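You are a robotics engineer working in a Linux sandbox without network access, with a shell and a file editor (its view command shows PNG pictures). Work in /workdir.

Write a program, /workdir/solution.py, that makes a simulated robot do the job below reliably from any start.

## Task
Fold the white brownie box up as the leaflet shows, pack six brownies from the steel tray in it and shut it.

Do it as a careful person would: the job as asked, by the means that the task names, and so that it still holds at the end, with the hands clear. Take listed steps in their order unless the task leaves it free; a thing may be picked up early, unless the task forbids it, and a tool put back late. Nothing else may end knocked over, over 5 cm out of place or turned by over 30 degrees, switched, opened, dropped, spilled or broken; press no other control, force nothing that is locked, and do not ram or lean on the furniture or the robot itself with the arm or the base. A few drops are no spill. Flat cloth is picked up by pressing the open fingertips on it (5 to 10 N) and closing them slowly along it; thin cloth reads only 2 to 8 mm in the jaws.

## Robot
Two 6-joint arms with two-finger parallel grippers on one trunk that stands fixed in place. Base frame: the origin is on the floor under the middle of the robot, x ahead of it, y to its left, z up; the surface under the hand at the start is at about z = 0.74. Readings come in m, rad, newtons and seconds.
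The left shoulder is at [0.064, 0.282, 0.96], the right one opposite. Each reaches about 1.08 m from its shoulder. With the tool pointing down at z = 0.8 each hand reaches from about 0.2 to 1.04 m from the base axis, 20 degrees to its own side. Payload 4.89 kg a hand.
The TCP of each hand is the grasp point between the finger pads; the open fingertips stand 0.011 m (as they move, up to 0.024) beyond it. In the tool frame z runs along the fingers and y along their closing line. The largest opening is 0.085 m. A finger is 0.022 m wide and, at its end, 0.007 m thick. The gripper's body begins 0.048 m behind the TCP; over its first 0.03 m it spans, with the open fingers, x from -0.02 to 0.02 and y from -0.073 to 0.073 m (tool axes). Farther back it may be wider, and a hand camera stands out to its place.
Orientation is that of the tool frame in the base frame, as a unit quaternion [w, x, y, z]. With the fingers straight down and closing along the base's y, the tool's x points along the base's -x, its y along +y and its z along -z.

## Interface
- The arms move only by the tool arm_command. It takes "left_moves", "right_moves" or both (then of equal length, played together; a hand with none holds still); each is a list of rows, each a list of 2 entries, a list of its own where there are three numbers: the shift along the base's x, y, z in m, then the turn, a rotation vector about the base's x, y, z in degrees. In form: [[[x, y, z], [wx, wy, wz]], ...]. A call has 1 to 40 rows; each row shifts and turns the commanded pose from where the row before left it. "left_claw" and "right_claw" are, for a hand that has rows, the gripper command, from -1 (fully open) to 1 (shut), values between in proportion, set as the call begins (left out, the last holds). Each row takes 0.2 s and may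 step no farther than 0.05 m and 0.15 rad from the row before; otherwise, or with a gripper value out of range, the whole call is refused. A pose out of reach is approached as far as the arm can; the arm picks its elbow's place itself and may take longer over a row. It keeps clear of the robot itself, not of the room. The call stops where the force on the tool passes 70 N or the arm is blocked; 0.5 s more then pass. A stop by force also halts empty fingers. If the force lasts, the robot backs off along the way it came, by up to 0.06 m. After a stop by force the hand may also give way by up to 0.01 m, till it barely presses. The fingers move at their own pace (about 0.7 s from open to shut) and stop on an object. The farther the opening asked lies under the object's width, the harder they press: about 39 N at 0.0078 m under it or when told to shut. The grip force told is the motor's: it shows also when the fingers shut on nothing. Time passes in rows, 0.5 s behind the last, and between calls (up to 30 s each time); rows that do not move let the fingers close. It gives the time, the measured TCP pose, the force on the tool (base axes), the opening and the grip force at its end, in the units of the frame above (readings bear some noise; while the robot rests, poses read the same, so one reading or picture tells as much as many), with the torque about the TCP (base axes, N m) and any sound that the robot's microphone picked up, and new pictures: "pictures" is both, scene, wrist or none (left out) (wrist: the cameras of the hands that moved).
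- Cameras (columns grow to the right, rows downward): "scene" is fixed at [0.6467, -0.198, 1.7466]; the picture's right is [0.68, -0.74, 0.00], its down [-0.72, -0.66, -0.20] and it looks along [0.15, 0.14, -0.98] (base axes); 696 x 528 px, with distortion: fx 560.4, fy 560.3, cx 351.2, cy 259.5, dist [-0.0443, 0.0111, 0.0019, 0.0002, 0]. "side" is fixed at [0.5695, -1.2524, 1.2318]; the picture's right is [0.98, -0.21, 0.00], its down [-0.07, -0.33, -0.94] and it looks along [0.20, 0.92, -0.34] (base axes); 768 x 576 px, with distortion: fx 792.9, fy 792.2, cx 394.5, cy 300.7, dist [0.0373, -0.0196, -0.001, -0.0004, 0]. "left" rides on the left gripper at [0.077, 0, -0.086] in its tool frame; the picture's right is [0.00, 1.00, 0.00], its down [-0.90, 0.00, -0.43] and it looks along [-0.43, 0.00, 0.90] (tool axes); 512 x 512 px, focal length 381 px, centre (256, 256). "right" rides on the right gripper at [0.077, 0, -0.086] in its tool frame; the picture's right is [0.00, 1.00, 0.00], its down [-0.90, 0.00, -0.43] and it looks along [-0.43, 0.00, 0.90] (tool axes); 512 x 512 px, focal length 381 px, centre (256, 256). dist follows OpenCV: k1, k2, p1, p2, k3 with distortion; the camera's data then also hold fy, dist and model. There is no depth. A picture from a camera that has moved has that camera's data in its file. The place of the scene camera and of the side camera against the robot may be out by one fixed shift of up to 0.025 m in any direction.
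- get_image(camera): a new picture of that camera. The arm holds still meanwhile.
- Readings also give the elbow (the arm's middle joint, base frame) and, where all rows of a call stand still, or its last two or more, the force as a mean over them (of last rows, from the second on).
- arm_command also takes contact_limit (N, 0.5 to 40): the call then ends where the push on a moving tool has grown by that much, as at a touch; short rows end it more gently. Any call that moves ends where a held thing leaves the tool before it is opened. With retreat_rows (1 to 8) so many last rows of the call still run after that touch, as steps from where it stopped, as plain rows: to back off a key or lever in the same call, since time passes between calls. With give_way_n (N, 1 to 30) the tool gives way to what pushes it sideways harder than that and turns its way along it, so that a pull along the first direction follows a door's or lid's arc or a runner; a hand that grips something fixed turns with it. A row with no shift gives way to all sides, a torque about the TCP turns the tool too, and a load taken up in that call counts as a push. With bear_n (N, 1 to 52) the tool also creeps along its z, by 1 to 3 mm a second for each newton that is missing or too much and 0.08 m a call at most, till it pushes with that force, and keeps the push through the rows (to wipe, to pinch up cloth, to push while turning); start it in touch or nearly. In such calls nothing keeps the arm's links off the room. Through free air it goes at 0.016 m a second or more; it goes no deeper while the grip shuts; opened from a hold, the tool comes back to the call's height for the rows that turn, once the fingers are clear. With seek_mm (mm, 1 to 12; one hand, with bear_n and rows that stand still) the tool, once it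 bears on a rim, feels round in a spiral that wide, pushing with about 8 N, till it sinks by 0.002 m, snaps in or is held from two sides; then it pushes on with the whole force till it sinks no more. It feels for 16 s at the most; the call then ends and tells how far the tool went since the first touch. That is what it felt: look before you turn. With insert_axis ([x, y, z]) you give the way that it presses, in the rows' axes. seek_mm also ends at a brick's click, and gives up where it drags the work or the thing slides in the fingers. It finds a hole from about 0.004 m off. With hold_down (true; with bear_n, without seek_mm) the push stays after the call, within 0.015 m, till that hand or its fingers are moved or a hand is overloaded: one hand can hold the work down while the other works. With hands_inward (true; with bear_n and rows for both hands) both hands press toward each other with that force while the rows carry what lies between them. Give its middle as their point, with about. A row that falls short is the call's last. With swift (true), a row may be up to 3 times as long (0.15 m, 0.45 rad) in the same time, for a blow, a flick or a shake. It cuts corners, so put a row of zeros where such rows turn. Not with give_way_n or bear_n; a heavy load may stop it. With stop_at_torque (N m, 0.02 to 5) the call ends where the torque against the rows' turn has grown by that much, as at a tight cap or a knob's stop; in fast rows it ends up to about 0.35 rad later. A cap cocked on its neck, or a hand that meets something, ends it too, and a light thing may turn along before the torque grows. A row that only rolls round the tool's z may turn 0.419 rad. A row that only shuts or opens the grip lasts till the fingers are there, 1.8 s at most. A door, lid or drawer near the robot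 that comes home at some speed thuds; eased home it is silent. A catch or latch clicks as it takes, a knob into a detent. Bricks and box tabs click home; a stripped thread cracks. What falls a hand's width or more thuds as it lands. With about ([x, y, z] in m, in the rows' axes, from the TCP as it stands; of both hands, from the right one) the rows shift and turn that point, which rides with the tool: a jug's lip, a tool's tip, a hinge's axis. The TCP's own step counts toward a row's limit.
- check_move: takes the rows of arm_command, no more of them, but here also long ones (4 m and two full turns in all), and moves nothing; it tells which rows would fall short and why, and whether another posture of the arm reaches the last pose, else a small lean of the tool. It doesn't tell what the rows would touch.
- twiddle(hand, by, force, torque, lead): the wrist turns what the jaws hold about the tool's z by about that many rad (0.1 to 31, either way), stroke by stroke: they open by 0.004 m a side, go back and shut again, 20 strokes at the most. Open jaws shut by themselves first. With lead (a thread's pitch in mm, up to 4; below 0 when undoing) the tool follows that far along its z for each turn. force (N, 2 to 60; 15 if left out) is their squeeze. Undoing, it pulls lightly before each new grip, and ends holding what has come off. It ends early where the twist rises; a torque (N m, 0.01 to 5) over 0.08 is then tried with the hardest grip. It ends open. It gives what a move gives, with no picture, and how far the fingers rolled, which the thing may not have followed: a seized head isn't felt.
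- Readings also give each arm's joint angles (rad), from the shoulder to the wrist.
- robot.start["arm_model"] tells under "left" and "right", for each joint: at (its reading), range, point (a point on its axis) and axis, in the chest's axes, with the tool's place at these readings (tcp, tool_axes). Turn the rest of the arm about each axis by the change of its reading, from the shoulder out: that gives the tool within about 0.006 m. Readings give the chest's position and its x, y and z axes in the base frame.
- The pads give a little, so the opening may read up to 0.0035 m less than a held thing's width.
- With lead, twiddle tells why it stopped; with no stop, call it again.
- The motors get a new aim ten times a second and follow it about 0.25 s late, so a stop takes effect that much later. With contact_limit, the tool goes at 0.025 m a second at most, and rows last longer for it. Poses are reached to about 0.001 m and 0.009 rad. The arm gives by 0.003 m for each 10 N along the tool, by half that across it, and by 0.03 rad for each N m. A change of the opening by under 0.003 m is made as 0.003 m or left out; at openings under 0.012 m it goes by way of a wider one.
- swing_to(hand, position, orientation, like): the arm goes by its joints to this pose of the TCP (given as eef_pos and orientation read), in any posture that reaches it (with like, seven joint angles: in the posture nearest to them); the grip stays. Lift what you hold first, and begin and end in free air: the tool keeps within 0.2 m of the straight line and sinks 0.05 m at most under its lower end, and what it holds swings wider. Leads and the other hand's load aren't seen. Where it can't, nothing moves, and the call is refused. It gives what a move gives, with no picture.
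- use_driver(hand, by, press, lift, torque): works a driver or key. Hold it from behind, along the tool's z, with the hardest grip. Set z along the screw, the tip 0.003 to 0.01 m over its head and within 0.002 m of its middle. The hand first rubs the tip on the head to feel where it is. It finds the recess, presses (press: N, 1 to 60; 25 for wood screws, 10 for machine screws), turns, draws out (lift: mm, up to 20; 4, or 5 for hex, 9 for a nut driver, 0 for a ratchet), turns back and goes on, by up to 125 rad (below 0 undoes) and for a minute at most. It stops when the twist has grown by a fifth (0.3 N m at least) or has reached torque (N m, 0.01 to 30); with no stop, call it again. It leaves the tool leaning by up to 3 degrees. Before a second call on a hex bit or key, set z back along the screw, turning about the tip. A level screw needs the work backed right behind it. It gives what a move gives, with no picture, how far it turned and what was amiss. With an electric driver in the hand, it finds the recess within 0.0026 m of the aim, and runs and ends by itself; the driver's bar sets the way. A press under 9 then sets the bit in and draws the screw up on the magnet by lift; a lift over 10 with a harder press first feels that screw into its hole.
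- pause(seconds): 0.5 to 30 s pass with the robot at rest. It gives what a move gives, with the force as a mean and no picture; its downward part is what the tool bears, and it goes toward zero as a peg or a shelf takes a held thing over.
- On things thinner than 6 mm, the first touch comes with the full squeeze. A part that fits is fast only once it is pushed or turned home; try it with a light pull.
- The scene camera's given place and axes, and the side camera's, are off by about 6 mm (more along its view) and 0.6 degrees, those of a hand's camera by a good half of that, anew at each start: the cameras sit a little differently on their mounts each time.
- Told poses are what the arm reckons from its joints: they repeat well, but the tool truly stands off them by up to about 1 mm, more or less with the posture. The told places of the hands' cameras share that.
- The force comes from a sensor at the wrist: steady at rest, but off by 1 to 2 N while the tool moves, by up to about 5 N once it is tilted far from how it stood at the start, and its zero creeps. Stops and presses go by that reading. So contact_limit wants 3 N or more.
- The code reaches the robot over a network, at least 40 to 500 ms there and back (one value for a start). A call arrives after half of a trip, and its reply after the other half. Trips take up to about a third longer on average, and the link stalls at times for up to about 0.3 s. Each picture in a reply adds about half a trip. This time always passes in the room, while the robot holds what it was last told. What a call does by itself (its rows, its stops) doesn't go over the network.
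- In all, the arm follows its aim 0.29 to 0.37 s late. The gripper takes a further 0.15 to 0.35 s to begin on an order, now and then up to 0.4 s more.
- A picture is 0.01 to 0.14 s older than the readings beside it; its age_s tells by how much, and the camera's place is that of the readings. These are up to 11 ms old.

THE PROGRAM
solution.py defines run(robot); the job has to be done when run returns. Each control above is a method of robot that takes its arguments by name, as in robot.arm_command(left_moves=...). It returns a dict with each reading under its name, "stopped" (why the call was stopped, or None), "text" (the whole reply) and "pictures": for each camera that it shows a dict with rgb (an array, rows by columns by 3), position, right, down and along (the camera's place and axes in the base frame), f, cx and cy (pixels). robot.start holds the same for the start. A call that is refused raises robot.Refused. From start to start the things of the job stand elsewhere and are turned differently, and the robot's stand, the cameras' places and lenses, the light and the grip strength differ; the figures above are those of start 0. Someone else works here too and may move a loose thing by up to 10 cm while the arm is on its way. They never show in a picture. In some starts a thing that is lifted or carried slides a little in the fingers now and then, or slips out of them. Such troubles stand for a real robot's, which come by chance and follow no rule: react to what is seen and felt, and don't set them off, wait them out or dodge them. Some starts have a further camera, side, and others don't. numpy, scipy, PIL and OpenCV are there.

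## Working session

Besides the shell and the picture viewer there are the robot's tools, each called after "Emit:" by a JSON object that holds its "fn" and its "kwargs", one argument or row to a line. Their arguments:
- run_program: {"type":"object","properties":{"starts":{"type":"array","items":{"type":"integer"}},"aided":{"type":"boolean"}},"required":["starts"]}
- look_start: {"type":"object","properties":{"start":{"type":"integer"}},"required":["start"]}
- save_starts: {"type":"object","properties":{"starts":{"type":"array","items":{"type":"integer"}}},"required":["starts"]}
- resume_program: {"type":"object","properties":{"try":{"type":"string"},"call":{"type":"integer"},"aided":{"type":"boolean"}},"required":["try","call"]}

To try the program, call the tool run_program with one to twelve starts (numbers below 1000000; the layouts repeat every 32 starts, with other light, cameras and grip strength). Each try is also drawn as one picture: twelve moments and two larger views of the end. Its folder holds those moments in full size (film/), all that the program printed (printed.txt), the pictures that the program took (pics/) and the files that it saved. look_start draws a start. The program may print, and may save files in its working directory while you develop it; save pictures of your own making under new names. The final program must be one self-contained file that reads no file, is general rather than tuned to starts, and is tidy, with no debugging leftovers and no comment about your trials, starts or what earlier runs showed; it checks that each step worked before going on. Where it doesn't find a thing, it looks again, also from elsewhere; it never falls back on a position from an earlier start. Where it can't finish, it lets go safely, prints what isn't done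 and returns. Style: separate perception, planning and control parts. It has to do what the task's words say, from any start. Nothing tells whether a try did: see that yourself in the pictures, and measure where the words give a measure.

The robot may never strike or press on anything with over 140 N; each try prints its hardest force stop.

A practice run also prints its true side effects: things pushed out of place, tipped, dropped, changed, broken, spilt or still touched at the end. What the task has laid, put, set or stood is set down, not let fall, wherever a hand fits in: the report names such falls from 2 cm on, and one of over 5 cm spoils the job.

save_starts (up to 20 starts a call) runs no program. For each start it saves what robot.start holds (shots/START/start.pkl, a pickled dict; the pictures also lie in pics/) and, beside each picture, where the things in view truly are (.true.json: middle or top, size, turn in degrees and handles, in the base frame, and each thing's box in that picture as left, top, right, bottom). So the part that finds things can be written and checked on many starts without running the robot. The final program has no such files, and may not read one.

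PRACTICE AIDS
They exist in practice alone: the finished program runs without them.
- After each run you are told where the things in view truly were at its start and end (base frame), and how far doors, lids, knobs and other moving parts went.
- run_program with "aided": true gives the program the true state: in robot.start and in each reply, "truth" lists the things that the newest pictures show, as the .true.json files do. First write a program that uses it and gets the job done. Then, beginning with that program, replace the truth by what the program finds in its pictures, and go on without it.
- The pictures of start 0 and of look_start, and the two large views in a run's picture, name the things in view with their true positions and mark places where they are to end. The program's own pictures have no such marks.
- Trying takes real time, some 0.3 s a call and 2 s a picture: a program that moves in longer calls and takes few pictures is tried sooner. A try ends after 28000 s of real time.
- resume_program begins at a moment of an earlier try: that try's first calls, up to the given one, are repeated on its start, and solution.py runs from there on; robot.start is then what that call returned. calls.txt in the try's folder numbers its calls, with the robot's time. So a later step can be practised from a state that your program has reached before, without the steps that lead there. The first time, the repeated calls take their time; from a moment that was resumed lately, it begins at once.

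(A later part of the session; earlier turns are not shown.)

Emit:
{"fn": "run_program", "kwargs": {
  "starts": [1010,1011,1012,1014,1015,1016,1019,1020,1021,1023]
}}

```text
start 1010: the program ran to its end; ended at 740 s after 336 calls; force stops 0; side effects: none; picture: runs/059_start1010/film.png
truly, at the start (base frame, m): white brownie box middle [0.809, -0.024, 0.741], turned 175.0 degrees; brownie middle [0.779, 0.227, 0.753], turned -92.0 degrees; white brownie box inside top [0.809, -0.026, 0.743], turned 175.0 degrees; brownie middle [0.849, 0.285, 0.753], turned -89.0 degrees; brownie middle [0.847, 0.225, 0.753], turned -95.0 degrees; brownie middle [0.915, 0.223, 0.753], turned -89.0 degrees; brownie middle [0.781, 0.287, 0.753], turned -95.0 degrees; brownie middle [0.917, 0.283, 0.753], turned -92.0 degrees; white brownie box right back ear middle [0.685, -0.13, 0.741], turned to 0.0 degrees (shut 90.0, open 0.0); white brownie box right lid wing middle [0.684, -0.248, 0.741], turned to 0.0 degrees (shut 90.0, open 0.0); white brownie box right side middle [0.696, -0.013, 0.741], turned to 0.0 degrees (shut 90.0, open 0.0); white brownie box back wall middle [0.798, -0.142, 0.741], turned to -0.0 degrees (shut 90.0, open 0.0); white brownie box lid middle [0.787, -0.254, 0.741], turned to 0.0 degrees (shut 90.0, open 0.0); white brownie box right front ear middle [0.707, 0.104, 0.741], turned to -0.0 degrees (shut 90.0, open 0.0); white brownie box lid flap middle [0.777, -0.362, 0.741], turned to 0.0 degrees (shut 90.0, open 0.0); steel tray middle [0.848, 0.255, 0.745], turned -92.0 degrees
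truly, at the end (base frame, m): white brownie box middle [0.747, 0.031, 0.741], turned -176.0 degrees; brownie middle [0.798, 0.002, 0.752], turned -86.0 degrees; white brownie box inside top [0.747, 0.029, 0.743], turned -176.0 degrees; brownie middle [0.794, 0.061, 0.752], turned -86.0 degrees; brownie middle [0.747, 0.0, 0.752], turned -87.0 degrees; brownie middle [0.745, 0.058, 0.752], turned -87.0 degrees; brownie middle [0.699, -0.004, 0.752], turned -87.0 degrees; brownie middle [0.696, 0.054, 0.752], turned -87.0 degrees; white brownie box lid middle [0.747, 0.024, 0.794], turned to 92.8 degrees (shut 90.0, open 0.0); steel tray middle [0.848, 0.254, 0.745], turned -92.0 degrees; white brownie box wall top middle [0.741, 0.119, 0.794], turned to 93.7 degrees (shut 90.0, open 0.0); white brownie box right lid wing middle [0.665, 0.022, 0.773], turned to 90.7 degrees (shut 90.0, open 0.0); white brownie box lid flap middle [0.742, 0.111, 0.771], turned to 86.9 degrees (shut 90.0, open 0.0); white brownie box right side middle [0.66, 0.026, 0.768], turned to 90.0 degrees (shut 90.0, open 0.0); white brownie box left lid wing middle [0.829, 0.032, 0.773], turned to 90.8 degrees (shut 90.0, open 0.0); white brownie box inner wall middle [0.742, 0.116, 0.768], turned to 85.5 degrees (shut 90.0, open 0.0)
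truly, parts that move: white brownie box right back ear turns from 90 (shut) to 0 (open) degrees: 0 at the start, -77.5 to 149.6 on the way, 89.5 at the end; white brownie box right lid wing turns from 90 (shut) to 0 (open) degrees: 0 at the start, 0 to 172 on the way, 90.7 at the end; white brownie box right side turns from 90 (shut) to 0 (open) degrees: 0 at the start, 0 to 160.7 on the way, 90 at the end; white brownie box back wall turns from 90 (shut) to 0 (open) degrees: -0 at the start, -0.5 to 90.5 on the way, 87.6 at the end; white brownie box lid turns from 90 (shut) to 0 (open) degrees: 0 at the start, -2.3 to 92.8 on the way, 92.8 at the end; white brownie box right front ear turns from 90 (shut) to 0 (open) degrees: -0 at the start, -77.5 to 150 on the way, 89.6 at the end; white brownie box lid flap turns from 90 (shut) to 0 (open) degrees: 0 at the start, -1.5 to 96 on the way, 86.9 at the end; white brownie box left back ear turns from 90 (shut) to 0 (open) degrees: 0 at the start, -78.1 to 151.4 on the way, 89.5 at the end
The box is folded, packed with six brownies and shut.

start 1011: the program ran to its end; ended at 754 s after 385 calls; force stops 1, the hardest at 70 N; side effects: none; picture: runs/059_start1011/film.png
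truly, at the start (base frame, m): white brownie box middle [0.846, -0.151, 0.741], turned 146.0 degrees; brownie middle [0.712, 0.121, 0.753], turned -87.0 degrees; white brownie box inside top [0.845, -0.152, 0.743], turned 146.0 degrees; brownie middle [0.709, 0.181, 0.753], turned -90.0 degrees; brownie middle [0.844, 0.188, 0.753], turned -87.0 degrees; brownie middle [0.776, 0.185, 0.753], turned -84.0 degrees; brownie middle [0.78, 0.125, 0.753], turned -90.0 degrees; brownie middle [0.848, 0.128, 0.753], turned -84.0 degrees; white brownie box right lid wing middle [0.629, -0.288, 0.741], turned to 0.0 degrees (shut 90.0, open 0.0); white brownie box right back ear middle [0.687, -0.185, 0.741], turned to 0.0 degrees (shut 90.0, open 0.0); white brownie box lid middle [0.717, -0.342, 0.741], turned to 0.0 degrees (shut 90.0, open 0.0); white brownie box back wall middle [0.78, -0.249, 0.741], turned to -0.0 degrees (shut 90.0, open 0.0); steel tray middle [0.778, 0.155, 0.745], turned -87.0 degrees; white brownie box lid flap middle [0.656, -0.432, 0.741], turned to 0.0 degrees (shut 90.0, open 0.0); white brownie box right side middle [0.752, -0.087, 0.741], turned to 0.0 degrees (shut 90.0, open 0.0); white brownie box left lid wing middle [0.8, -0.403, 0.741], turned to 0.0 degrees (shut 90.0, open 0.0)
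truly, at the end (base frame, m): white brownie box middle [0.698, -0.071, 0.741], turned -178.0 degrees; brownie middle [0.749, -0.102, 0.752], turned -88.0 degrees; white brownie box inside top [0.698, -0.072, 0.743], turned -178.0 degrees; brownie middle [0.747, -0.043, 0.752], turned -88.0 degrees; brownie middle [0.698, -0.103, 0.752], turned -88.0 degrees; brownie middle [0.696, -0.045, 0.752], turned 2.0 degrees; brownie middle [0.65, -0.105, 0.752], turned -88.0 degrees; brownie middle [0.647, -0.047, 0.752], turned -88.0 degrees; steel tray middle [0.778, 0.153, 0.745], turned -86.0 degrees; white brownie box lid middle [0.698, -0.078, 0.794], turned to 92.8 degrees (shut 90.0, open 0.0); white brownie box wall top middle [0.695, 0.018, 0.794], turned to 93.7 degrees (shut 90.0, open 0.0); white brownie box right lid wing middle [0.616, -0.077, 0.773], turned to 89.7 degrees (shut 90.0, open 0.0); white brownie box right side middle [0.611, -0.074, 0.768], turned to 90.0 degrees (shut 90.0, open 0.0); white brownie box lid flap middle [0.695, 0.009, 0.771], turned to 87.0 degrees (shut 90.0, open 0.0); white brownie box left lid wing middle [0.78, -0.072, 0.773], turned to 89.6 degrees (shut 90.0, open 0.0); white brownie box inner wall middle [0.695, 0.014, 0.768], turned to 85.5 degrees (shut 90.0, open 0.0)
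truly, parts that move: white brownie box right lid wing turns from 90 (shut) to 0 (open) degrees: 0 at the start, 0 to 172 on the way, 89.7 at the end; white brownie box right back ear turns from 90 (shut) to 0 (open) degrees: 0 at the start, -78.3 to 149.3 on the way, 89.5 at the end; white brownie box lid turns from 90 (shut) to 0 (open) degrees: 0 at the start, -2.4 to 92.8 on the way, 92.8 at the end; white brownie box back wall turns from 90 (shut) to 0 (open) degrees: -0 at the start, -0.3 to 90.5 on the way, 87.6 at the end; white brownie box lid flap turns from 90 (shut) to 0 (open) degrees: 0 at the start, -1.4 to 96.8 on the way, 87 at the end; white brownie box right side turns from 90 (shut) to 0 (open) degrees: 0 at the start, 0 to 161 on the way, 90 at the end; white brownie box left lid wing turns from 90 (shut) to 0 (open) degrees: 0 at the start, 0 to 172 on the way, 89.6 at the end; white brownie box left back ear turns from 90 (shut) to 0 (open) degrees: 0 at the start, -78.4 to 149.5 on the way, 89.5 at the end
The box is folded, packed with six brownies and shut.

start 1012: the program ran to its end; ended at 702 s after 360 calls; force stops 0; side effects: none; picture: runs/059_start1012/film.png
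truly, at the start (base frame, m): white brownie box middle [0.83, -0.157, 0.741], turned -164.0 degrees; brownie middle [0.716, 0.186, 0.753], turned 88.0 degrees; white brownie box inside top [0.831, -0.159, 0.743], turned -164.0 degrees; brownie middle [0.787, 0.243, 0.753], turned 85.0 degrees; brownie middle [0.784, 0.183, 0.753], turned 91.0 degrees; brownie middle [0.852, 0.18, 0.753], turned 85.0 degrees; brownie middle [0.719, 0.246, 0.753], turned 91.0 degrees; brownie middle [0.855, 0.24, 0.753], turned 88.0 degrees; white brownie box right front ear middle [0.69, -0.075, 0.741], turned to -0.0 degrees (shut 90.0, open 0.0); white brownie box right side middle [0.721, -0.188, 0.741], turned to 0.0 degrees (shut 90.0, open 0.0); white brownie box front wall middle [0.798, -0.043, 0.741], turned to -0.0 degrees (shut 90.0, open 0.0); white brownie box wall top middle [0.79, -0.015, 0.741], turned to -0.0 degrees (shut 90.0, open 0.0); white brownie box inner wall middle [0.782, 0.014, 0.741], turned to -0.0 degrees (shut 90.0, open 0.0); white brownie box right back ear middle [0.753, -0.301, 0.741], turned to 0.0 degrees (shut 90.0, open 0.0); white brownie box back wall middle [0.862, -0.271, 0.741], turned to -0.0 degrees (shut 90.0, open 0.0); white brownie box left front ear middle [0.907, -0.014, 0.741], turned to -0.0 degrees (shut 90.0, open 0.0)
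truly, at the end (base frame, m): white brownie box middle [0.697, -0.01, 0.741], turned -176.0 degrees; brownie middle [0.75, -0.037, 0.752], turned 94.0 degrees; white brownie box inside top [0.697, -0.012, 0.743], turned -176.0 degrees; brownie middle [0.746, 0.021, 0.752], turned 94.0 degrees; brownie middle [0.702, -0.041, 0.752], turned 94.0 degrees; brownie middle [0.697, 0.018, 0.752], turned 94.0 degrees; brownie middle [0.653, -0.045, 0.752], turned 93.0 degrees; brownie middle [0.647, 0.014, 0.752], turned -176.0 degrees; white brownie box lid middle [0.698, -0.017, 0.794], turned to 92.8 degrees (shut 90.0, open 0.0); steel tray middle [0.785, 0.213, 0.745], turned 88.0 degrees; white brownie box wall top middle [0.691, 0.078, 0.794], turned to 93.6 degrees (shut 90.0, open 0.0); white brownie box right lid wing middle [0.615, -0.019, 0.773], turned to 89.8 degrees (shut 90.0, open 0.0); white brownie box lid flap middle [0.692, 0.07, 0.771], turned to 87.0 degrees (shut 90.0, open 0.0); white brownie box right side middle [0.611, -0.016, 0.768], turned to 90.0 degrees (shut 90.0, open 0.0); white brownie box left lid wing middle [0.779, -0.008, 0.773], turned to 89.4 degrees (shut 90.0, open 0.0); white brownie box inner wall middle [0.692, 0.075, 0.768], turned to 85.6 degrees (shut 90.0, open 0.0)
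truly, parts that move: white brownie box right front ear turns from 90 (shut) to 0 (open) degrees: -0 at the start, -78.9 to 151.6 on the way, 89.6 at the end; white brownie box right side turns from 90 (shut) to 0 (open) degrees: 0 at the start, 0 to 161.1 on the way, 90 at the end; white brownie box front wall turns from 90 (shut) to 0 (open) degrees: -0 at the start, -0 to 90.5 on the way, 89.5 at the end; white brownie box wall top turns from 90 (shut) to 0 (open) degrees: -0 at the start, -0.1 to 97.9 on the way, 93.6 at the end; white brownie box inner wall turns from 90 (shut) to 0 (open) degrees: -0 at the start, -0 to 108.9 on the way, 85.6 at the end; white brownie box right back ear turns from 90 (shut) to 0 (open) degrees: 0 at the start, -78.8 to 149.5 on the way, 89.5 at the end; white brownie box back wall turns from 90 (shut) to 0 (open) degrees: -0 at the start, -0.2 to 90.5 on the way, 87.6 at the end; white brownie box left front ear turns from 90 (shut) to 0 (open) degrees: -0 at the start, -78.3 to 151.6 on the way, 89.6 at the end
The box is folded, packed with six brownies and shut.

start 1014: the program ran to its end; ended at 732 s after 358 calls; force stops 0; side effects: none; picture: runs/059_start1014/film.png
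truly, at the start (base frame, m): white brownie box middle [0.808, -0.134, 0.741], turned 155.0 degrees; brownie middle [0.838, 0.186, 0.753], turned 78.0 degrees; white brownie box inside top [0.807, -0.136, 0.743], turned 155.0 degrees; brownie middle [0.761, 0.138, 0.753], turned 81.0 degrees; brownie middle [0.905, 0.175, 0.753], turned 81.0 degrees; brownie middle [0.828, 0.127, 0.753], turned 84.0 degrees; brownie middle [0.771, 0.197, 0.753], turned 84.0 degrees; brownie middle [0.895, 0.116, 0.753], turned 78.0 degrees; white brownie box right back ear middle [0.655, -0.192, 0.741], turned to 0.0 degrees (shut 90.0, open 0.0); white brownie box right lid wing middle [0.614, -0.302, 0.741], turned to 0.0 degrees (shut 90.0, open 0.0); white brownie box right side middle [0.706, -0.086, 0.741], turned to 0.0 degrees (shut 90.0, open 0.0); white brownie box back wall middle [0.757, -0.241, 0.741], turned to -0.0 degrees (shut 90.0, open 0.0); white brownie box lid middle [0.709, -0.343, 0.741], turned to 0.0 degrees (shut 90.0, open 0.0); white brownie box right front ear middle [0.756, 0.02, 0.741], turned to -0.0 degrees (shut 90.0, open 0.0); white brownie box lid flap middle [0.662, -0.441, 0.741], turned to 0.0 degrees (shut 90.0, open 0.0); white brownie box left back ear middle [0.86, -0.289, 0.741], turned to 0.0 degrees (shut 90.0, open 0.0)
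truly, at the end (base frame, m): white brownie box middle [0.698, -0.079, 0.741], turned -176.0 degrees; brownie middle [0.749, -0.106, 0.752], turned 94.0 degrees; white brownie box inside top [0.698, -0.081, 0.743], turned -176.0 degrees; brownie middle [0.745, -0.049, 0.752], turned 94.0 degrees; brownie middle [0.7, -0.11, 0.752], turned 94.0 degrees; brownie middle [0.696, -0.051, 0.752], turned 95.0 degrees; brownie middle [0.651, -0.114, 0.752], turned 94.0 degrees; brownie middle [0.647, -0.056, 0.752], turned 94.0 degrees; white brownie box lid middle [0.698, -0.086, 0.794], turned to 92.7 degrees (shut 90.0, open 0.0); white brownie box wall top middle [0.692, 0.01, 0.794], turned to 93.7 degrees (shut 90.0, open 0.0); steel tray middle [0.833, 0.156, 0.745], turned 81.0 degrees; white brownie box right lid wing middle [0.616, -0.088, 0.773], turned to 89.7 degrees (shut 90.0, open 0.0); white brownie box lid flap middle [0.692, 0.001, 0.771], turned to 87.0 degrees (shut 90.0, open 0.0); white brownie box right side middle [0.611, -0.084, 0.768], turned to 90.0 degrees (shut 90.0, open 0.0); white brownie box left lid wing middle [0.78, -0.077, 0.773], turned to 89.9 degrees (shut 90.0, open 0.0); white brownie box inner wall middle [0.692, 0.006, 0.768], turned to 85.5 degrees (shut 90.0, open 0.0)
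truly, parts that move: white brownie box right back ear turns from 90 (shut) to 0 (open) degrees: 0 at the start, -78.9 to 148.3 on the way, 89.5 at the end; white brownie box right lid wing turns from 90 (shut) to 0 (open) degrees: 0 at the start, 0 to 172 on the way, 89.7 at the end; white brownie box right side turns from 90 (shut) to 0 (open) degrees: 0 at the start, 0 to 161.2 on the way, 90 at the end; white brownie box back wall turns from 90 (shut) to 0 (open) degrees: -0 at the start, -0.4 to 90.5 on the way, 87.6 at the end; white brownie box lid turns from 90 (shut) to 0 (open) degrees: 0 at the start, -2.4 to 92.7 on the way, 92.7 at the end; white brownie box right front ear turns from 90 (shut) to 0 (open) degrees: -0 at the start, -78.9 to 150.9 on the way, 89.6 at the end; white brownie box lid flap turns from 90 (shut) to 0 (open) degrees: 0 at the start, -1.5 to 96.2 on the way, 87 at the end; white brownie box left back ear turns from 90 (shut) to 0 (open) degrees: 0 at the start, -78.4 to 150.4 on the way, 89.5 at the end
The box is folded, packed with six brownies and shut.

start 1015: the program ran to its end; ended at 784 s after 339 calls; force stops 0; side effects: none; picture: runs/059_start1015/film.png
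truly, at the start (base frame, m): white brownie box middle [0.795, -0.19, 0.741], turned 170.0 degrees; brownie middle [0.875, 0.123, 0.753], turned -87.0 degrees; white brownie box inside top [0.794, -0.192, 0.743], turned 170.0 degrees; brownie middle [0.739, 0.122, 0.753], turned -90.0 degrees; brownie middle [0.875, 0.183, 0.753], turned -90.0 degrees; brownie middle [0.807, 0.182, 0.753], turned -87.0 degrees; brownie middle [0.739, 0.182, 0.753], turned -93.0 degrees; brownie middle [0.807, 0.122, 0.753], turned -93.0 degrees; white brownie box right side middle [0.683, -0.17, 0.741], turned to 0.0 degrees (shut 90.0, open 0.0); white brownie box right back ear middle [0.662, -0.285, 0.741], turned to 0.0 degrees (shut 90.0, open 0.0); white brownie box right front ear middle [0.705, -0.054, 0.741], turned to -0.0 degrees (shut 90.0, open 0.0); steel tray middle [0.807, 0.152, 0.745], turned -90.0 degrees; white brownie box right lid wing middle [0.651, -0.403, 0.741], turned to 0.0 degrees (shut 90.0, open 0.0); white brownie box back wall middle [0.773, -0.306, 0.741], turned to -0.0 degrees (shut 90.0, open 0.0); white brownie box front wall middle [0.816, -0.074, 0.741], turned to -0.0 degrees (shut 90.0, open 0.0); white brownie box lid middle [0.753, -0.418, 0.741], turned to 0.0 degrees (shut 90.0, open 0.0)
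truly, at the end (base frame, m): white brownie box middle [0.698, -0.068, 0.741], turned -176.0 degrees; brownie middle [0.751, -0.096, 0.752], turned -86.0 degrees; white brownie box inside top [0.698, -0.07, 0.743], turned -176.0 degrees; brownie middle [0.745, -0.038, 0.752], turned -86.0 degrees; brownie middle [0.7, -0.1, 0.752], turned -86.0 degrees; brownie middle [0.698, -0.041, 0.752], turned -86.0 degrees; brownie middle [0.651, -0.102, 0.752], turned -86.0 degrees; brownie middle [0.648, -0.045, 0.752], turned -86.0 degrees; white brownie box lid middle [0.699, -0.075, 0.794], turned to 92.5 degrees (shut 90.0, open 0.0); steel tray middle [0.807, 0.152, 0.745], turned -90.0 degrees; white brownie box wall top middle [0.693, 0.02, 0.794], turned to 93.7 degrees (shut 90.0, open 0.0); white brownie box right lid wing middle [0.617, -0.077, 0.773], turned to 91.1 degrees (shut 90.0, open 0.0); white brownie box lid flap middle [0.693, 0.012, 0.772], turned to 87.2 degrees (shut 90.0, open 0.0); white brownie box right side middle [0.612, -0.073, 0.768], turned to 90.0 degrees (shut 90.0, open 0.0); white brownie box left lid wing middle [0.78, -0.067, 0.773], turned to 91.0 degrees (shut 90.0, open 0.0); white brownie box inner wall middle [0.693, 0.016, 0.768], turned to 85.6 degrees (shut 90.0, open 0.0)
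truly, parts that move: white brownie box right side turns from 90 (shut) to 0 (open) degrees: 0 at the start, 0 to 161 on the way, 90 at the end; white brownie box right back ear turns from 90 (shut) to 0 (open) degrees: 0 at the start, -78.3 to 148.7 on the way, 89.5 at the end; white brownie box right front ear turns from 90 (shut) to 0 (open) degrees: -0 at the start, -78.4 to 151 on the way, 89.6 at the end; white brownie box right lid wing turns from 90 (shut) to 0 (open) degrees: 0 at the start, 0 to 172 on the way, 91.1 at the end; white brownie box back wall turns from 90 (shut) to 0 (open) degrees: -0 at the start, -0.7 to 90.5 on the way, 87.6 at the end; white brownie box front wall turns from 90 (shut) to 0 (open) degrees: -0 at the start, -0 to 90.5 on the way, 89.5 at the end; white brownie box lid turns from 90 (shut) to 0 (open) degrees: 0 at the start, -2.4 to 92.5 on the way, 92.5 at the end; white brownie box left back ear turns from 90 (shut) to 0 (open) degrees: 0 at the start, -78.7 to 150.3 on the way, 89.5 at the end
The box is folded, packed with six brownies and shut.

start 1016: the program ran to its end; ended at 794 s after 358 calls; force stops 0; side effects: none; picture: runs/059_start1016/film.png
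truly, at the start (base frame, m): white brownie box middle [0.832, -0.191, 0.741], turned -171.0 degrees; brownie middle [0.784, 0.118, 0.753], turned -83.0 degrees; white brownie box inside top [0.833, -0.192, 0.743], turned -171.0 degrees; brownie middle [0.794, 0.059, 0.753], turned -80.0 degrees; brownie middle [0.861, 0.07, 0.753], turned -83.0 degrees; brownie middle [0.918, 0.14, 0.753], turned -80.0 degrees; brownie middle [0.851, 0.129, 0.753], turned -77.0 degrees; brownie middle [0.928, 0.081, 0.753], turned -77.0 degrees; white brownie box right back ear middle [0.74, -0.325, 0.741], turned to 0.0 degrees (shut 90.0, open 0.0); white brownie box right side middle [0.721, -0.209, 0.741], turned to 0.0 degrees (shut 90.0, open 0.0); white brownie box right lid wing middle [0.769, -0.439, 0.741], turned to 0.0 degrees (shut 90.0, open 0.0); white brownie box back wall middle [0.852, -0.307, 0.741], turned to -0.0 degrees (shut 90.0, open 0.0); white brownie box lid middle [0.87, -0.419, 0.741], turned to 0.0 degrees (shut 90.0, open 0.0); white brownie box right front ear middle [0.702, -0.093, 0.741], turned to -0.0 degrees (shut 90.0, open 0.0); white brownie box left back ear middle [0.963, -0.288, 0.741], turned to 0.0 degrees (shut 90.0, open 0.0); white brownie box lid flap middle [0.887, -0.526, 0.741], turned to 0.0 degrees (shut 90.0, open 0.0)
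truly, at the end (base frame, m): white brownie box middle [0.749, -0.135, 0.741], turned -179.0 degrees; brownie middle [0.801, -0.167, 0.752], turned -88.0 degrees; white brownie box inside top [0.749, -0.137, 0.743], turned -179.0 degrees; brownie middle [0.798, -0.108, 0.752], turned -88.0 degrees; brownie middle [0.752, -0.168, 0.752], turned -88.0 degrees; brownie middle [0.749, -0.109, 0.752], turned -89.0 degrees; brownie middle [0.703, -0.169, 0.752], turned -89.0 degrees; brownie middle [0.7, -0.11, 0.752], turned -89.0 degrees; steel tray middle [0.856, 0.099, 0.745], turned -80.0 degrees; white brownie box lid middle [0.749, -0.143, 0.794], turned to 92.9 degrees (shut 90.0, open 0.0); white brownie box wall top middle [0.746, -0.047, 0.794], turned to 93.6 degrees (shut 90.0, open 0.0); white brownie box right lid wing middle [0.667, -0.141, 0.773], turned to 90.5 degrees (shut 90.0, open 0.0); white brownie box right side middle [0.662, -0.138, 0.768], turned to 90.2 degrees (shut 90.0, open 0.0); white brownie box lid flap middle [0.747, -0.055, 0.771], turned to 86.9 degrees (shut 90.0, open 0.0); white brownie box left lid wing middle [0.831, -0.137, 0.773], turned to 90.3 degrees (shut 90.0, open 0.0); white brownie box inner wall middle [0.746, -0.051, 0.768], turned to 85.6 degrees (shut 90.0, open 0.0)
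truly, parts that move: white brownie box right back ear turns from 90 (shut) to 0 (open) degrees: 0 at the start, -77.4 to 148.9 on the way, 89.5 at the end; white brownie box right side turns from 90 (shut) to 0 (open) degrees: 0 at the start, 0 to 160.7 on the way, 90.2 at the end; white brownie box right lid wing turns from 90 (shut) to 0 (open) degrees: 0 at the start, 0 to 172 on the way, 90.5 at the end; white brownie box back wall turns from 90 (shut) to 0 (open) degrees: -0 at the start, -0.8 to 90.5 on the way, 87.6 at the end; white brownie box lid turns from 90 (shut) to 0 (open) degrees: 0 at the start, -2.4 to 92.9 on the way, 92.9 at the end; white brownie box right front ear turns from 90 (shut) to 0 (open) degrees: -0 at the start, -77.4 to 151.2 on the way, 89.6 at the end; white brownie box left back ear turns from 90 (shut) to 0 (open) degrees: 0 at the start, -78.4 to 150.2 on the way, 89.5 at the end; white brownie box lid flap turns from 90 (shut) to 0 (open) degrees: 0 at the start, -1.4 to 97.1 on the way, 86.9 at the end
The box is folded, packed with six brownies and shut.

start 1019: the program ran to its end; ended at 709 s after 359 calls; force stops 0; side effects: none; picture: runs/059_start1019/film.png
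truly, at the start (base frame, m): white brownie box middle [0.768, -0.176, 0.741], turned 174.0 degrees; brownie middle [0.878, 0.094, 0.753], turned 82.0 degrees; white brownie box inside top [0.768, -0.178, 0.743], turned 174.0 degrees; brownie middle [0.81, 0.1, 0.753], turned 88.0 degrees; brownie middle [0.742, 0.105, 0.753], turned 85.0 degrees; brownie middle [0.883, 0.154, 0.753], turned 85.0 degrees; brownie middle [0.747, 0.165, 0.753], turned 88.0 degrees; brownie middle [0.815, 0.16, 0.753], turned 82.0 degrees; white brownie box right back ear middle [0.644, -0.282, 0.741], turned to 0.0 degrees (shut 90.0, open 0.0); white brownie box back wall middle [0.757, -0.294, 0.741], turned to -0.0 degrees (shut 90.0, open 0.0); white brownie box right lid wing middle [0.643, -0.4, 0.741], turned to 0.0 degrees (shut 90.0, open 0.0); white brownie box lid middle [0.746, -0.407, 0.741], turned to 0.0 degrees (shut 90.0, open 0.0); white brownie box right side middle [0.656, -0.165, 0.741], turned to 0.0 degrees (shut 90.0, open 0.0); white brownie box left back ear middle [0.869, -0.304, 0.741], turned to 0.0 degrees (shut 90.0, open 0.0); white brownie box left lid wing middle [0.848, -0.42, 0.741], turned to 0.0 degrees (shut 90.0, open 0.0); white brownie box lid flap middle [0.735, -0.515, 0.741], turned to 0.0 degrees (shut 90.0, open 0.0)
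truly, at the end (base frame, m): white brownie box middle [0.698, -0.097, 0.741], turned -179.0 degrees; brownie middle [0.749, -0.127, 0.752], turned 92.0 degrees; white brownie box inside top [0.698, -0.098, 0.743], turned -179.0 degrees; brownie middle [0.746, -0.068, 0.752], turned 92.0 degrees; brownie middle [0.7, -0.129, 0.752], turned 91.0 degrees; brownie middle [0.696, -0.069, 0.752], turned 91.0 degrees; brownie middle [0.651, -0.13, 0.752], turned 92.0 degrees; brownie middle [0.65, -0.071, 0.752], turned 91.0 degrees; white brownie box lid middle [0.698, -0.104, 0.794], turned to 92.4 degrees (shut 90.0, open 0.0); steel tray middle [0.812, 0.13, 0.745], turned 85.0 degrees; white brownie box wall top middle [0.696, -0.008, 0.794], turned to 93.7 degrees (shut 90.0, open 0.0); white brownie box right lid wing middle [0.616, -0.102, 0.774], turned to 89.8 degrees (shut 90.0, open 0.0); white brownie box lid flap middle [0.697, -0.016, 0.772], turned to 87.3 degrees (shut 90.0, open 0.0); white brownie box right side middle [0.612, -0.098, 0.768], turned to 90.4 degrees (shut 90.0, open 0.0); white brownie box left lid wing middle [0.78, -0.099, 0.774], turned to 89.9 degrees (shut 90.0, open 0.0); white brownie box inner wall middle [0.697, -0.012, 0.768], turned to 85.6 degrees (shut 90.0, open 0.0)
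truly, parts that move: white brownie box right back ear turns from 90 (shut) to 0 (open) degrees: 0 at the start, -78.9 to 150.8 on the way, 89.5 at the end; white brownie box back wall turns from 90 (shut) to 0 (open) degrees: -0 at the start, -0.5 to 90.5 on the way, 87.6 at the end; white brownie box right lid wing turns from 90 (shut) to 0 (open) degrees: 0 at the start, 0 to 172 on the way, 89.8 at the end; white brownie box lid turns from 90 (shut) to 0 (open) degrees: 0 at the start, -2.4 to 92.4 on the way, 92.4 at the end; white brownie box right side turns from 90 (shut) to 0 (open) degrees: 0 at the start, 0 to 161.2 on the way, 90.4 at the end; white brownie box left back ear turns from 90 (shut) to 0 (open) degrees: 0 at the start, -78.3 to 149.5 on the way, 89.5 at the end; white brownie box left lid wing turns from 90 (shut) to 0 (open) degrees: 0 at the start, 0 to 172 on the way, 89.9 at the end; white brownie box lid flap turns from 90 (shut) to 0 (open) degrees: 0 at the start, -1.5 to 94.9 on the way, 87.3 at the end
The box is folded, packed with six brownies and shut.

start 1020: the program ran to its end; ended at 703 s after 338 calls; force stops 0; side effects: none; picture: runs/059_start1020/film.png
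truly, at the start (base frame, m): white brownie box middle [0.786, -0.027, 0.741], turned 170.0 degrees; brownie middle [0.751, 0.231, 0.753], turned 88.0 degrees; white brownie box inside top [0.785, -0.029, 0.743], turned 170.0 degrees; brownie middle [0.688, 0.297, 0.753], turned 88.0 degrees; brownie middle [0.819, 0.226, 0.753], turned 82.0 degrees; brownie middle [0.756, 0.291, 0.753], turned 82.0 degrees; brownie middle [0.684, 0.237, 0.753], turned 85.0 degrees; brownie middle [0.824, 0.286, 0.753], turned 85.0 degrees; white brownie box right back ear middle [0.654, -0.123, 0.741], turned to 0.0 degrees (shut 90.0, open 0.0); white brownie box right side middle [0.674, -0.007, 0.741], turned to 0.0 degrees (shut 90.0, open 0.0); white brownie box right lid wing middle [0.643, -0.24, 0.741], turned to 0.0 degrees (shut 90.0, open 0.0); white brownie box right front ear middle [0.695, 0.108, 0.741], turned to -0.0 degrees (shut 90.0, open 0.0); white brownie box back wall middle [0.765, -0.144, 0.741], turned to -0.0 degrees (shut 90.0, open 0.0); white brownie box lid middle [0.745, -0.255, 0.741], turned to 0.0 degrees (shut 90.0, open 0.0); steel tray middle [0.754, 0.261, 0.745], turned 85.0 degrees; white brownie box front wall middle [0.807, 0.089, 0.741], turned to -0.0 degrees (shut 90.0, open 0.0)
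truly, at the end (base frame, m): white brownie box middle [0.697, 0.031, 0.741], turned -177.0 degrees; brownie middle [0.748, -0.001, 0.752], turned 94.0 degrees; white brownie box inside top [0.697, 0.03, 0.743], turned -177.0 degrees; brownie middle [0.744, 0.059, 0.752], turned 94.0 degrees; brownie middle [0.699, -0.002, 0.752], turned 94.0 degrees; brownie middle [0.696, 0.054, 0.752], turned 94.0 degrees; brownie middle [0.65, -0.005, 0.752], turned 94.0 degrees; brownie middle [0.647, 0.053, 0.752], turned 94.0 degrees; steel tray middle [0.754, 0.261, 0.745], turned 85.0 degrees; white brownie box lid middle [0.697, 0.024, 0.795], turned to 92.3 degrees (shut 90.0, open 0.0); white brownie box wall top middle [0.691, 0.12, 0.794], turned to 93.6 degrees (shut 90.0, open 0.0); white brownie box right lid wing middle [0.615, 0.023, 0.774], turned to 90.1 degrees (shut 90.0, open 0.0); white brownie box lid flap middle [0.692, 0.112, 0.773], turned to 87.4 degrees (shut 90.0, open 0.0); white brownie box right side middle [0.61, 0.026, 0.768], turned to 90.0 degrees (shut 90.0, open 0.0); white brownie box left lid wing middle [0.779, 0.033, 0.774], turned to 89.8 degrees (shut 90.0, open 0.0); white brownie box inner wall middle [0.692, 0.116, 0.768], turned to 85.6 degrees (shut 90.0, open 0.0)
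truly, parts that move: white brownie box right back ear turns from 90 (shut) to 0 (open) degrees: 0 at the start, -78.9 to 148.7 on the way, 89.5 at the end; white brownie box right side turns from 90 (shut) to 0 (open) degrees: 0 at the start, 0 to 161.2 on the way, 90 at the end; white brownie box right lid wing turns from 90 (shut) to 0 (open) degrees: 0 at the start, 0 to 172 on the way, 90.1 at the end; white brownie box right front ear turns from 90 (shut) to 0 (open) degrees: -0 at the start, -78.9 to 151.5 on the way, 89.6 at the end; white brownie box back wall turns from 90 (shut) to 0 (open) degrees: -0 at the start, -0.5 to 90.5 on the way, 87.6 at the end; white brownie box lid turns from 90 (shut) to 0 (open) degrees: 0 at the start, -2.4 to 92.3 on the way, 92.3 at the end; white brownie box front wall turns from 90 (shut) to 0 (open) degrees: -0 at the start, -0 to 90.5 on the way, 89.5 at the end; white brownie box left back ear turns from 90 (shut) to 0 (open) degrees: 0 at the start, -77.7 to 153.5 on the way, 89.5 at the end
The box is folded, packed with six brownies and shut.

start 1021: the program ran to its end; ended at 659 s after 322 calls; force stops 0; side effects: none; picture: runs/059_start1021/film.png
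truly, at the start (base frame, m): white brownie box middle [0.819, -0.196, 0.741], turned -176.0 degrees; brownie middle [0.743, 0.064, 0.753], turned -85.0 degrees; white brownie box inside top [0.82, -0.197, 0.743], turned -176.0 degrees; brownie middle [0.879, 0.077, 0.753], turned -82.0 degrees; brownie middle [0.811, 0.071, 0.753], turned -88.0 degrees; brownie middle [0.873, 0.137, 0.753], turned -85.0 degrees; brownie middle [0.737, 0.124, 0.753], turned -88.0 degrees; brownie middle [0.805, 0.13, 0.753], turned -82.0 degrees; white brownie box right front ear middle [0.698, -0.087, 0.741], turned to -0.0 degrees (shut 90.0, open 0.0); white brownie box right side middle [0.707, -0.204, 0.741], turned to 0.0 degrees (shut 90.0, open 0.0); white brownie box right back ear middle [0.716, -0.322, 0.741], turned to 0.0 degrees (shut 90.0, open 0.0); white brownie box front wall middle [0.81, -0.078, 0.741], turned to -0.0 degrees (shut 90.0, open 0.0); white brownie box wall top middle [0.808, -0.048, 0.741], turned to -0.0 degrees (shut 90.0, open 0.0); white brownie box inner wall middle [0.806, -0.019, 0.741], turned to -0.0 degrees (shut 90.0, open 0.0); white brownie box back wall middle [0.829, -0.314, 0.741], turned to -0.0 degrees (shut 90.0, open 0.0); white brownie box right lid wing middle [0.735, -0.438, 0.741], turned to 0.0 degrees (shut 90.0, open 0.0)
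truly, at the end (base frame, m): white brownie box middle [0.747, -0.13, 0.741], turned -176.0 degrees; brownie middle [0.8, -0.159, 0.752], turned -85.0 degrees; white brownie box inside top [0.747, -0.132, 0.743], turned -176.0 degrees; brownie middle [0.796, -0.1, 0.752], turned -85.0 degrees; brownie middle [0.752, -0.162, 0.752], turned -86.0 degrees; brownie middle [0.747, -0.104, 0.752], turned -85.0 degrees; brownie middle [0.701, -0.166, 0.752], turned -86.0 degrees; brownie middle [0.697, -0.107, 0.752], turned -86.0 degrees; steel tray middle [0.808, 0.1, 0.745], turned -85.0 degrees; white brownie box lid middle [0.748, -0.137, 0.794], turned to 92.5 degrees (shut 90.0, open 0.0); white brownie box wall top middle [0.741, -0.042, 0.794], turned to 93.6 degrees (shut 90.0, open 0.0); white brownie box right lid wing middle [0.666, -0.14, 0.774], turned to 89.8 degrees (shut 90.0, open 0.0); white brownie box lid flap middle [0.741, -0.05, 0.772], turned to 87.2 degrees (shut 90.0, open 0.0); white brownie box right side middle [0.661, -0.137, 0.768], turned to 90.0 degrees (shut 90.0, open 0.0); white brownie box left lid wing middle [0.829, -0.127, 0.774], turned to 89.8 degrees (shut 90.0, open 0.0); white brownie box inner wall middle [0.741, -0.046, 0.768], turned to 85.6 degrees (shut 90.0, open 0.0)
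truly, parts that move: white brownie box right front ear turns from 90 (shut) to 0 (open) degrees: -0 at the start, -78.1 to 151.1 on the way, 89.6 at the end; white brownie box right side turns from 90 (shut) to 0 (open) degrees: 0 at the start, 0 to 160.9 on the way, 90 at the end; white brownie box right back ear turns from 90 (shut) to 0 (open) degrees: 0 at the start, -78.1 to 147.8 on the way, 89.5 at the end; white brownie box front wall turns from 90 (shut) to 0 (open) degrees: -0 at the start, -1.2 to 90.5 on the way, 89.5 at the end; white brownie box wall top turns from 90 (shut) to 0 (open) degrees: -0 at the start, -0.1 to 98 on the way, 93.6 at the end; white brownie box inner wall turns from 90 (shut) to 0 (open) degrees: -0 at the start, -0 to 109.7 on the way, 85.6 at the end; white brownie box back wall turns from 90 (shut) to 0 (open) degrees: -0 at the start, -0.2 to 90.5 on the way, 87.6 at the end; white brownie box right lid wing turns from 90 (shut) to 0 (open) degrees: 0 at the start, 0 to 172 on the way, 89.8 at the end
The box is folded, packed with six brownies and shut.

start 1023: the program ran to its end; ended at 689 s after 348 calls; force stops 0; side effects: none; picture: runs/059_start1023/film.png
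truly, at the start (base frame, m): white brownie box middle [0.767, -0.194, 0.741], turned 176.0 degrees; brownie middle [0.825, 0.12, 0.753], turned -91.0 degrees; white brownie box inside top [0.767, -0.195, 0.743], turned 176.0 degrees; brownie middle [0.821, 0.06, 0.753], turned -97.0 degrees; brownie middle [0.893, 0.116, 0.753], turned -94.0 degrees; brownie middle [0.757, 0.125, 0.753], turned -97.0 degrees; brownie middle [0.889, 0.056, 0.753], turned -91.0 degrees; brownie middle [0.753, 0.065, 0.753], turned -94.0 degrees; white brownie box right side middle [0.654, -0.185, 0.741], turned to -0.0 degrees (shut 90.0, open 0.0); white brownie box right back ear middle [0.645, -0.302, 0.741], turned to 0.0 degrees (shut 90.0, open 0.0); white brownie box right front ear middle [0.664, -0.068, 0.741], turned to -0.0 degrees (shut 90.0, open 0.0); steel tray middle [0.823, 0.09, 0.745], turned -94.0 degrees; white brownie box right lid wing middle [0.646, -0.42, 0.741], turned to 0.0 degrees (shut 90.0, open 0.0); white brownie box back wall middle [0.758, -0.311, 0.741], turned to -0.0 degrees (shut 90.0, open 0.0); white brownie box front wall middle [0.776, -0.076, 0.741], turned to -0.0 degrees (shut 90.0, open 0.0); white brownie box inner wall middle [0.781, -0.017, 0.741], turned to -0.0 degrees (shut 90.0, open 0.0)
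truly, at the end (base frame, m): white brownie box middle [0.745, -0.134, 0.741], turned -177.0 degrees; brownie middle [0.796, -0.161, 0.752], turned -87.0 degrees; white brownie box inside top [0.745, -0.136, 0.743], turned -177.0 degrees; brownie middle [0.793, -0.103, 0.752], turned 3.0 degrees; brownie middle [0.747, -0.164, 0.752], turned -87.0 degrees; brownie middle [0.745, -0.106, 0.752], turned -87.0 degrees; brownie middle [0.698, -0.167, 0.752], turned -87.0 degrees; brownie middle [0.695, -0.109, 0.752], turned -87.0 degrees; steel tray middle [0.823, 0.09, 0.745], turned -94.0 degrees; white brownie box lid middle [0.745, -0.141, 0.794], turned to 92.7 degrees (shut 90.0, open 0.0); white brownie box wall top middle [0.74, -0.045, 0.794], turned to 93.7 degrees (shut 90.0, open 0.0); white brownie box right lid wing middle [0.663, -0.142, 0.773], turned to 89.7 degrees (shut 90.0, open 0.0); white brownie box lid flap middle [0.741, -0.054, 0.772], turned to 87.0 degrees (shut 90.0, open 0.0); white brownie box right side middle [0.658, -0.138, 0.768], turned to 90.2 degrees (shut 90.0, open 0.0); white brownie box left lid wing middle [0.827, -0.134, 0.773], turned to 89.2 degrees (shut 90.0, open 0.0); white brownie box inner wall middle [0.741, -0.049, 0.768], turned to 85.5 degrees (shut 90.0, open 0.0)
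truly, parts that move: white brownie box right side turns from 90 (shut) to 0 (open) degrees: -0 at the start, -0 to 160.8 on the way, 90.2 at the end; white brownie box right back ear turns from 90 (shut) to 0 (open) degrees: 0 at the start, -77.6 to 150.5 on the way, 89.5 at the end; white brownie box right front ear turns from 90 (shut) to 0 (open) degrees: -0 at the start, -77.6 to 149.3 on the way, 89.6 at the end; white brownie box right lid wing turns from 90 (shut) to 0 (open) degrees: 0 at the start, 0 to 172 on the way, 89.7 at the end; white brownie box back wall turns from 90 (shut) to 0 (open) degrees: -0 at the start, -0.2 to 90.5 on the way, 87.6 at the end; white brownie box front wall turns from 90 (shut) to 0 (open) degrees: -0 at the start, -0 to 90.5 on the way, 89.5 at the end; white brownie box inner wall turns from 90 (shut) to 0 (open) degrees: -0 at the start, -0 to 109.2 on the way, 85.5 at the end; white brownie box lid turns from 90 (shut) to 0 (open) degrees: -0 at the start, -2.4 to 92.7 on the way, 92.7 at the end
The box is folded, packed with six brownies and shut.
```

View /workdir/runs/059_start1011/film.png

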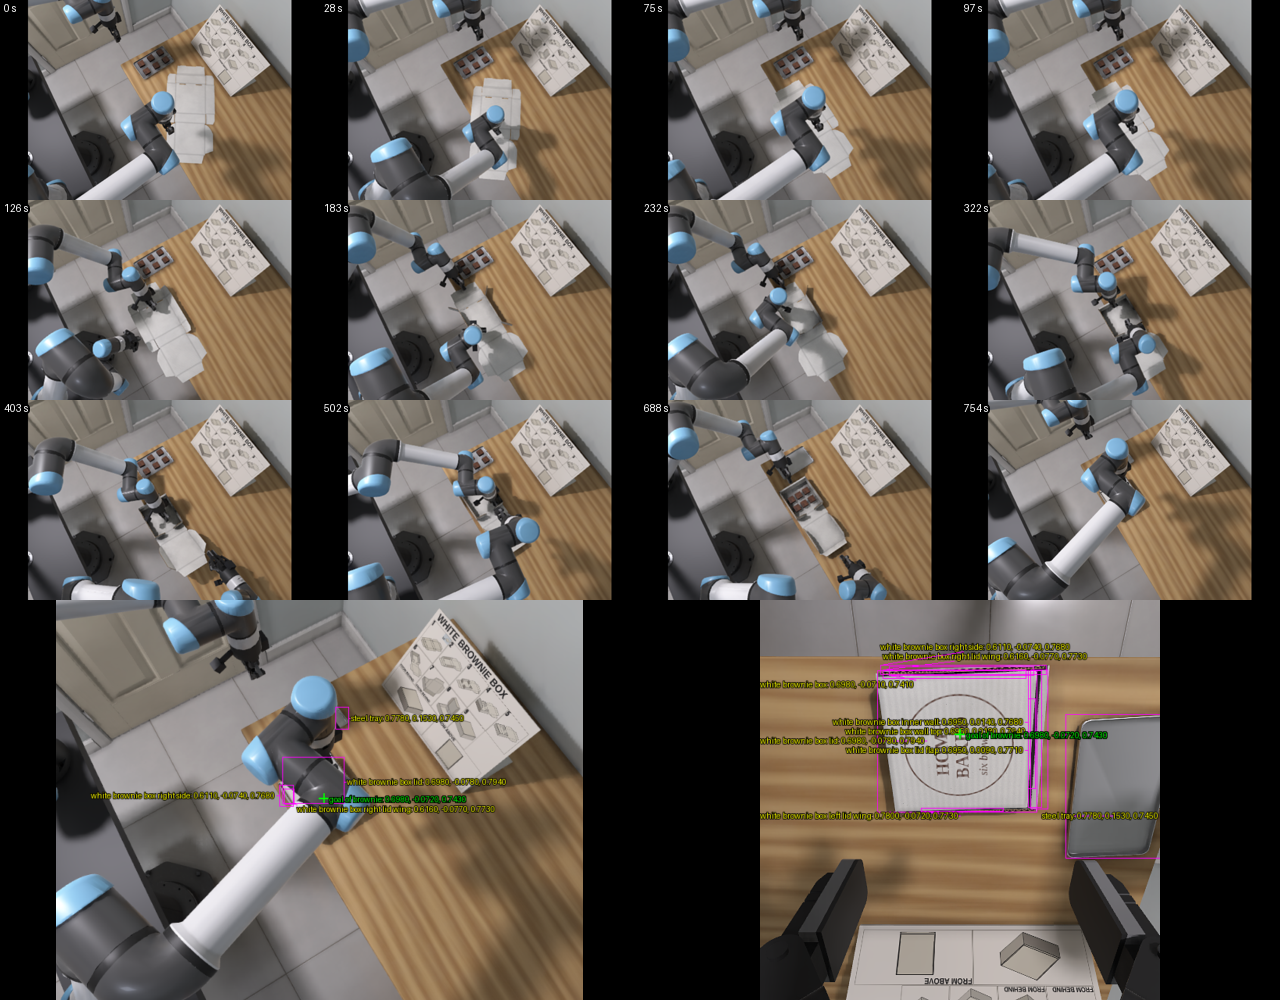

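```bash
cd /workdir && cp solution.py backup/solution_059.py && cp -r src backup/src_059 && ls runs/059_start1011 && head -c 1500 runs/059_start1011/calls.txt; echo; grep -n -i "stop\|force" runs/059_start1011/calls.txt | cut -c1-260 | head -40
```

```text
calls.txt
film
film.png
pics
printed.txt
solution.py
1 3.8 s arm_command
2 4.0 s get_image
3 8.8 s arm_command
4 8.9 s get_image
5 12.2 s arm_command
6 15.1 s arm_command
7 15.2 s get_image
8 15.4 s get_image
9 17.7 s arm_command
10 17.8 s get_image
11 21.5 s arm_command
12 22.7 s arm_command
13 23.9 s arm_command
14 26.4 s arm_command
15 27.8 s arm_command
16 28.7 s arm_command
17 30.7 s arm_command
18 30.8 s get_image
19 34.5 s arm_command
20 35.8 s arm_command
21 47.0 s arm_command
22 48.0 s arm_command
23 50.3 s arm_command
24 50.4 s get_image
25 53.9 s arm_command
26 55.1 s arm_command
27 56.3 s arm_command
28 59.2 s arm_command
29 60.6 s arm_command
30 61.5 s arm_command
31 63.5 s arm_command
32 63.6 s get_image
33 67.5 s arm_command
34 68.8 s arm_command
35 71.3 s arm_command
36 72.3 s arm_command
37 74.6 s arm_command
38 74.8 s get_image
39 78.2 s arm_command
40 79.4 s arm_command
41 80.5 s arm_command
42 81.7 s arm_command
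43 83.0 s arm_command
44 84.0 s arm_command
45 85.9 s arm_command
46 86.0 s get_image
47 89.3 s arm_command
48 90.6 s arm_command
49 91.7 s arm_command
50 92.7 s arm_command
51 94.0 s arm_command
52 95.0 s arm_command
53 96.9 s arm_command
54 97.0 s get_image
55 101.5 s arm_command
56 103.1 s arm_command
57 105.0 s arm_command
58 106.8 s arm_command
59 108.0 s arm_command
60 109.8 s arm_command
61 111.6 s arm_command
62 116.4 s arm_command
63 117.3 s arm_command
64 119.6 s arm_command
65 119.7 s get_image
66 121.2 s arm_command
67 121.3 s get_image
68 126.2 s arm_command
69 130.6 s arm_command
70 132
```

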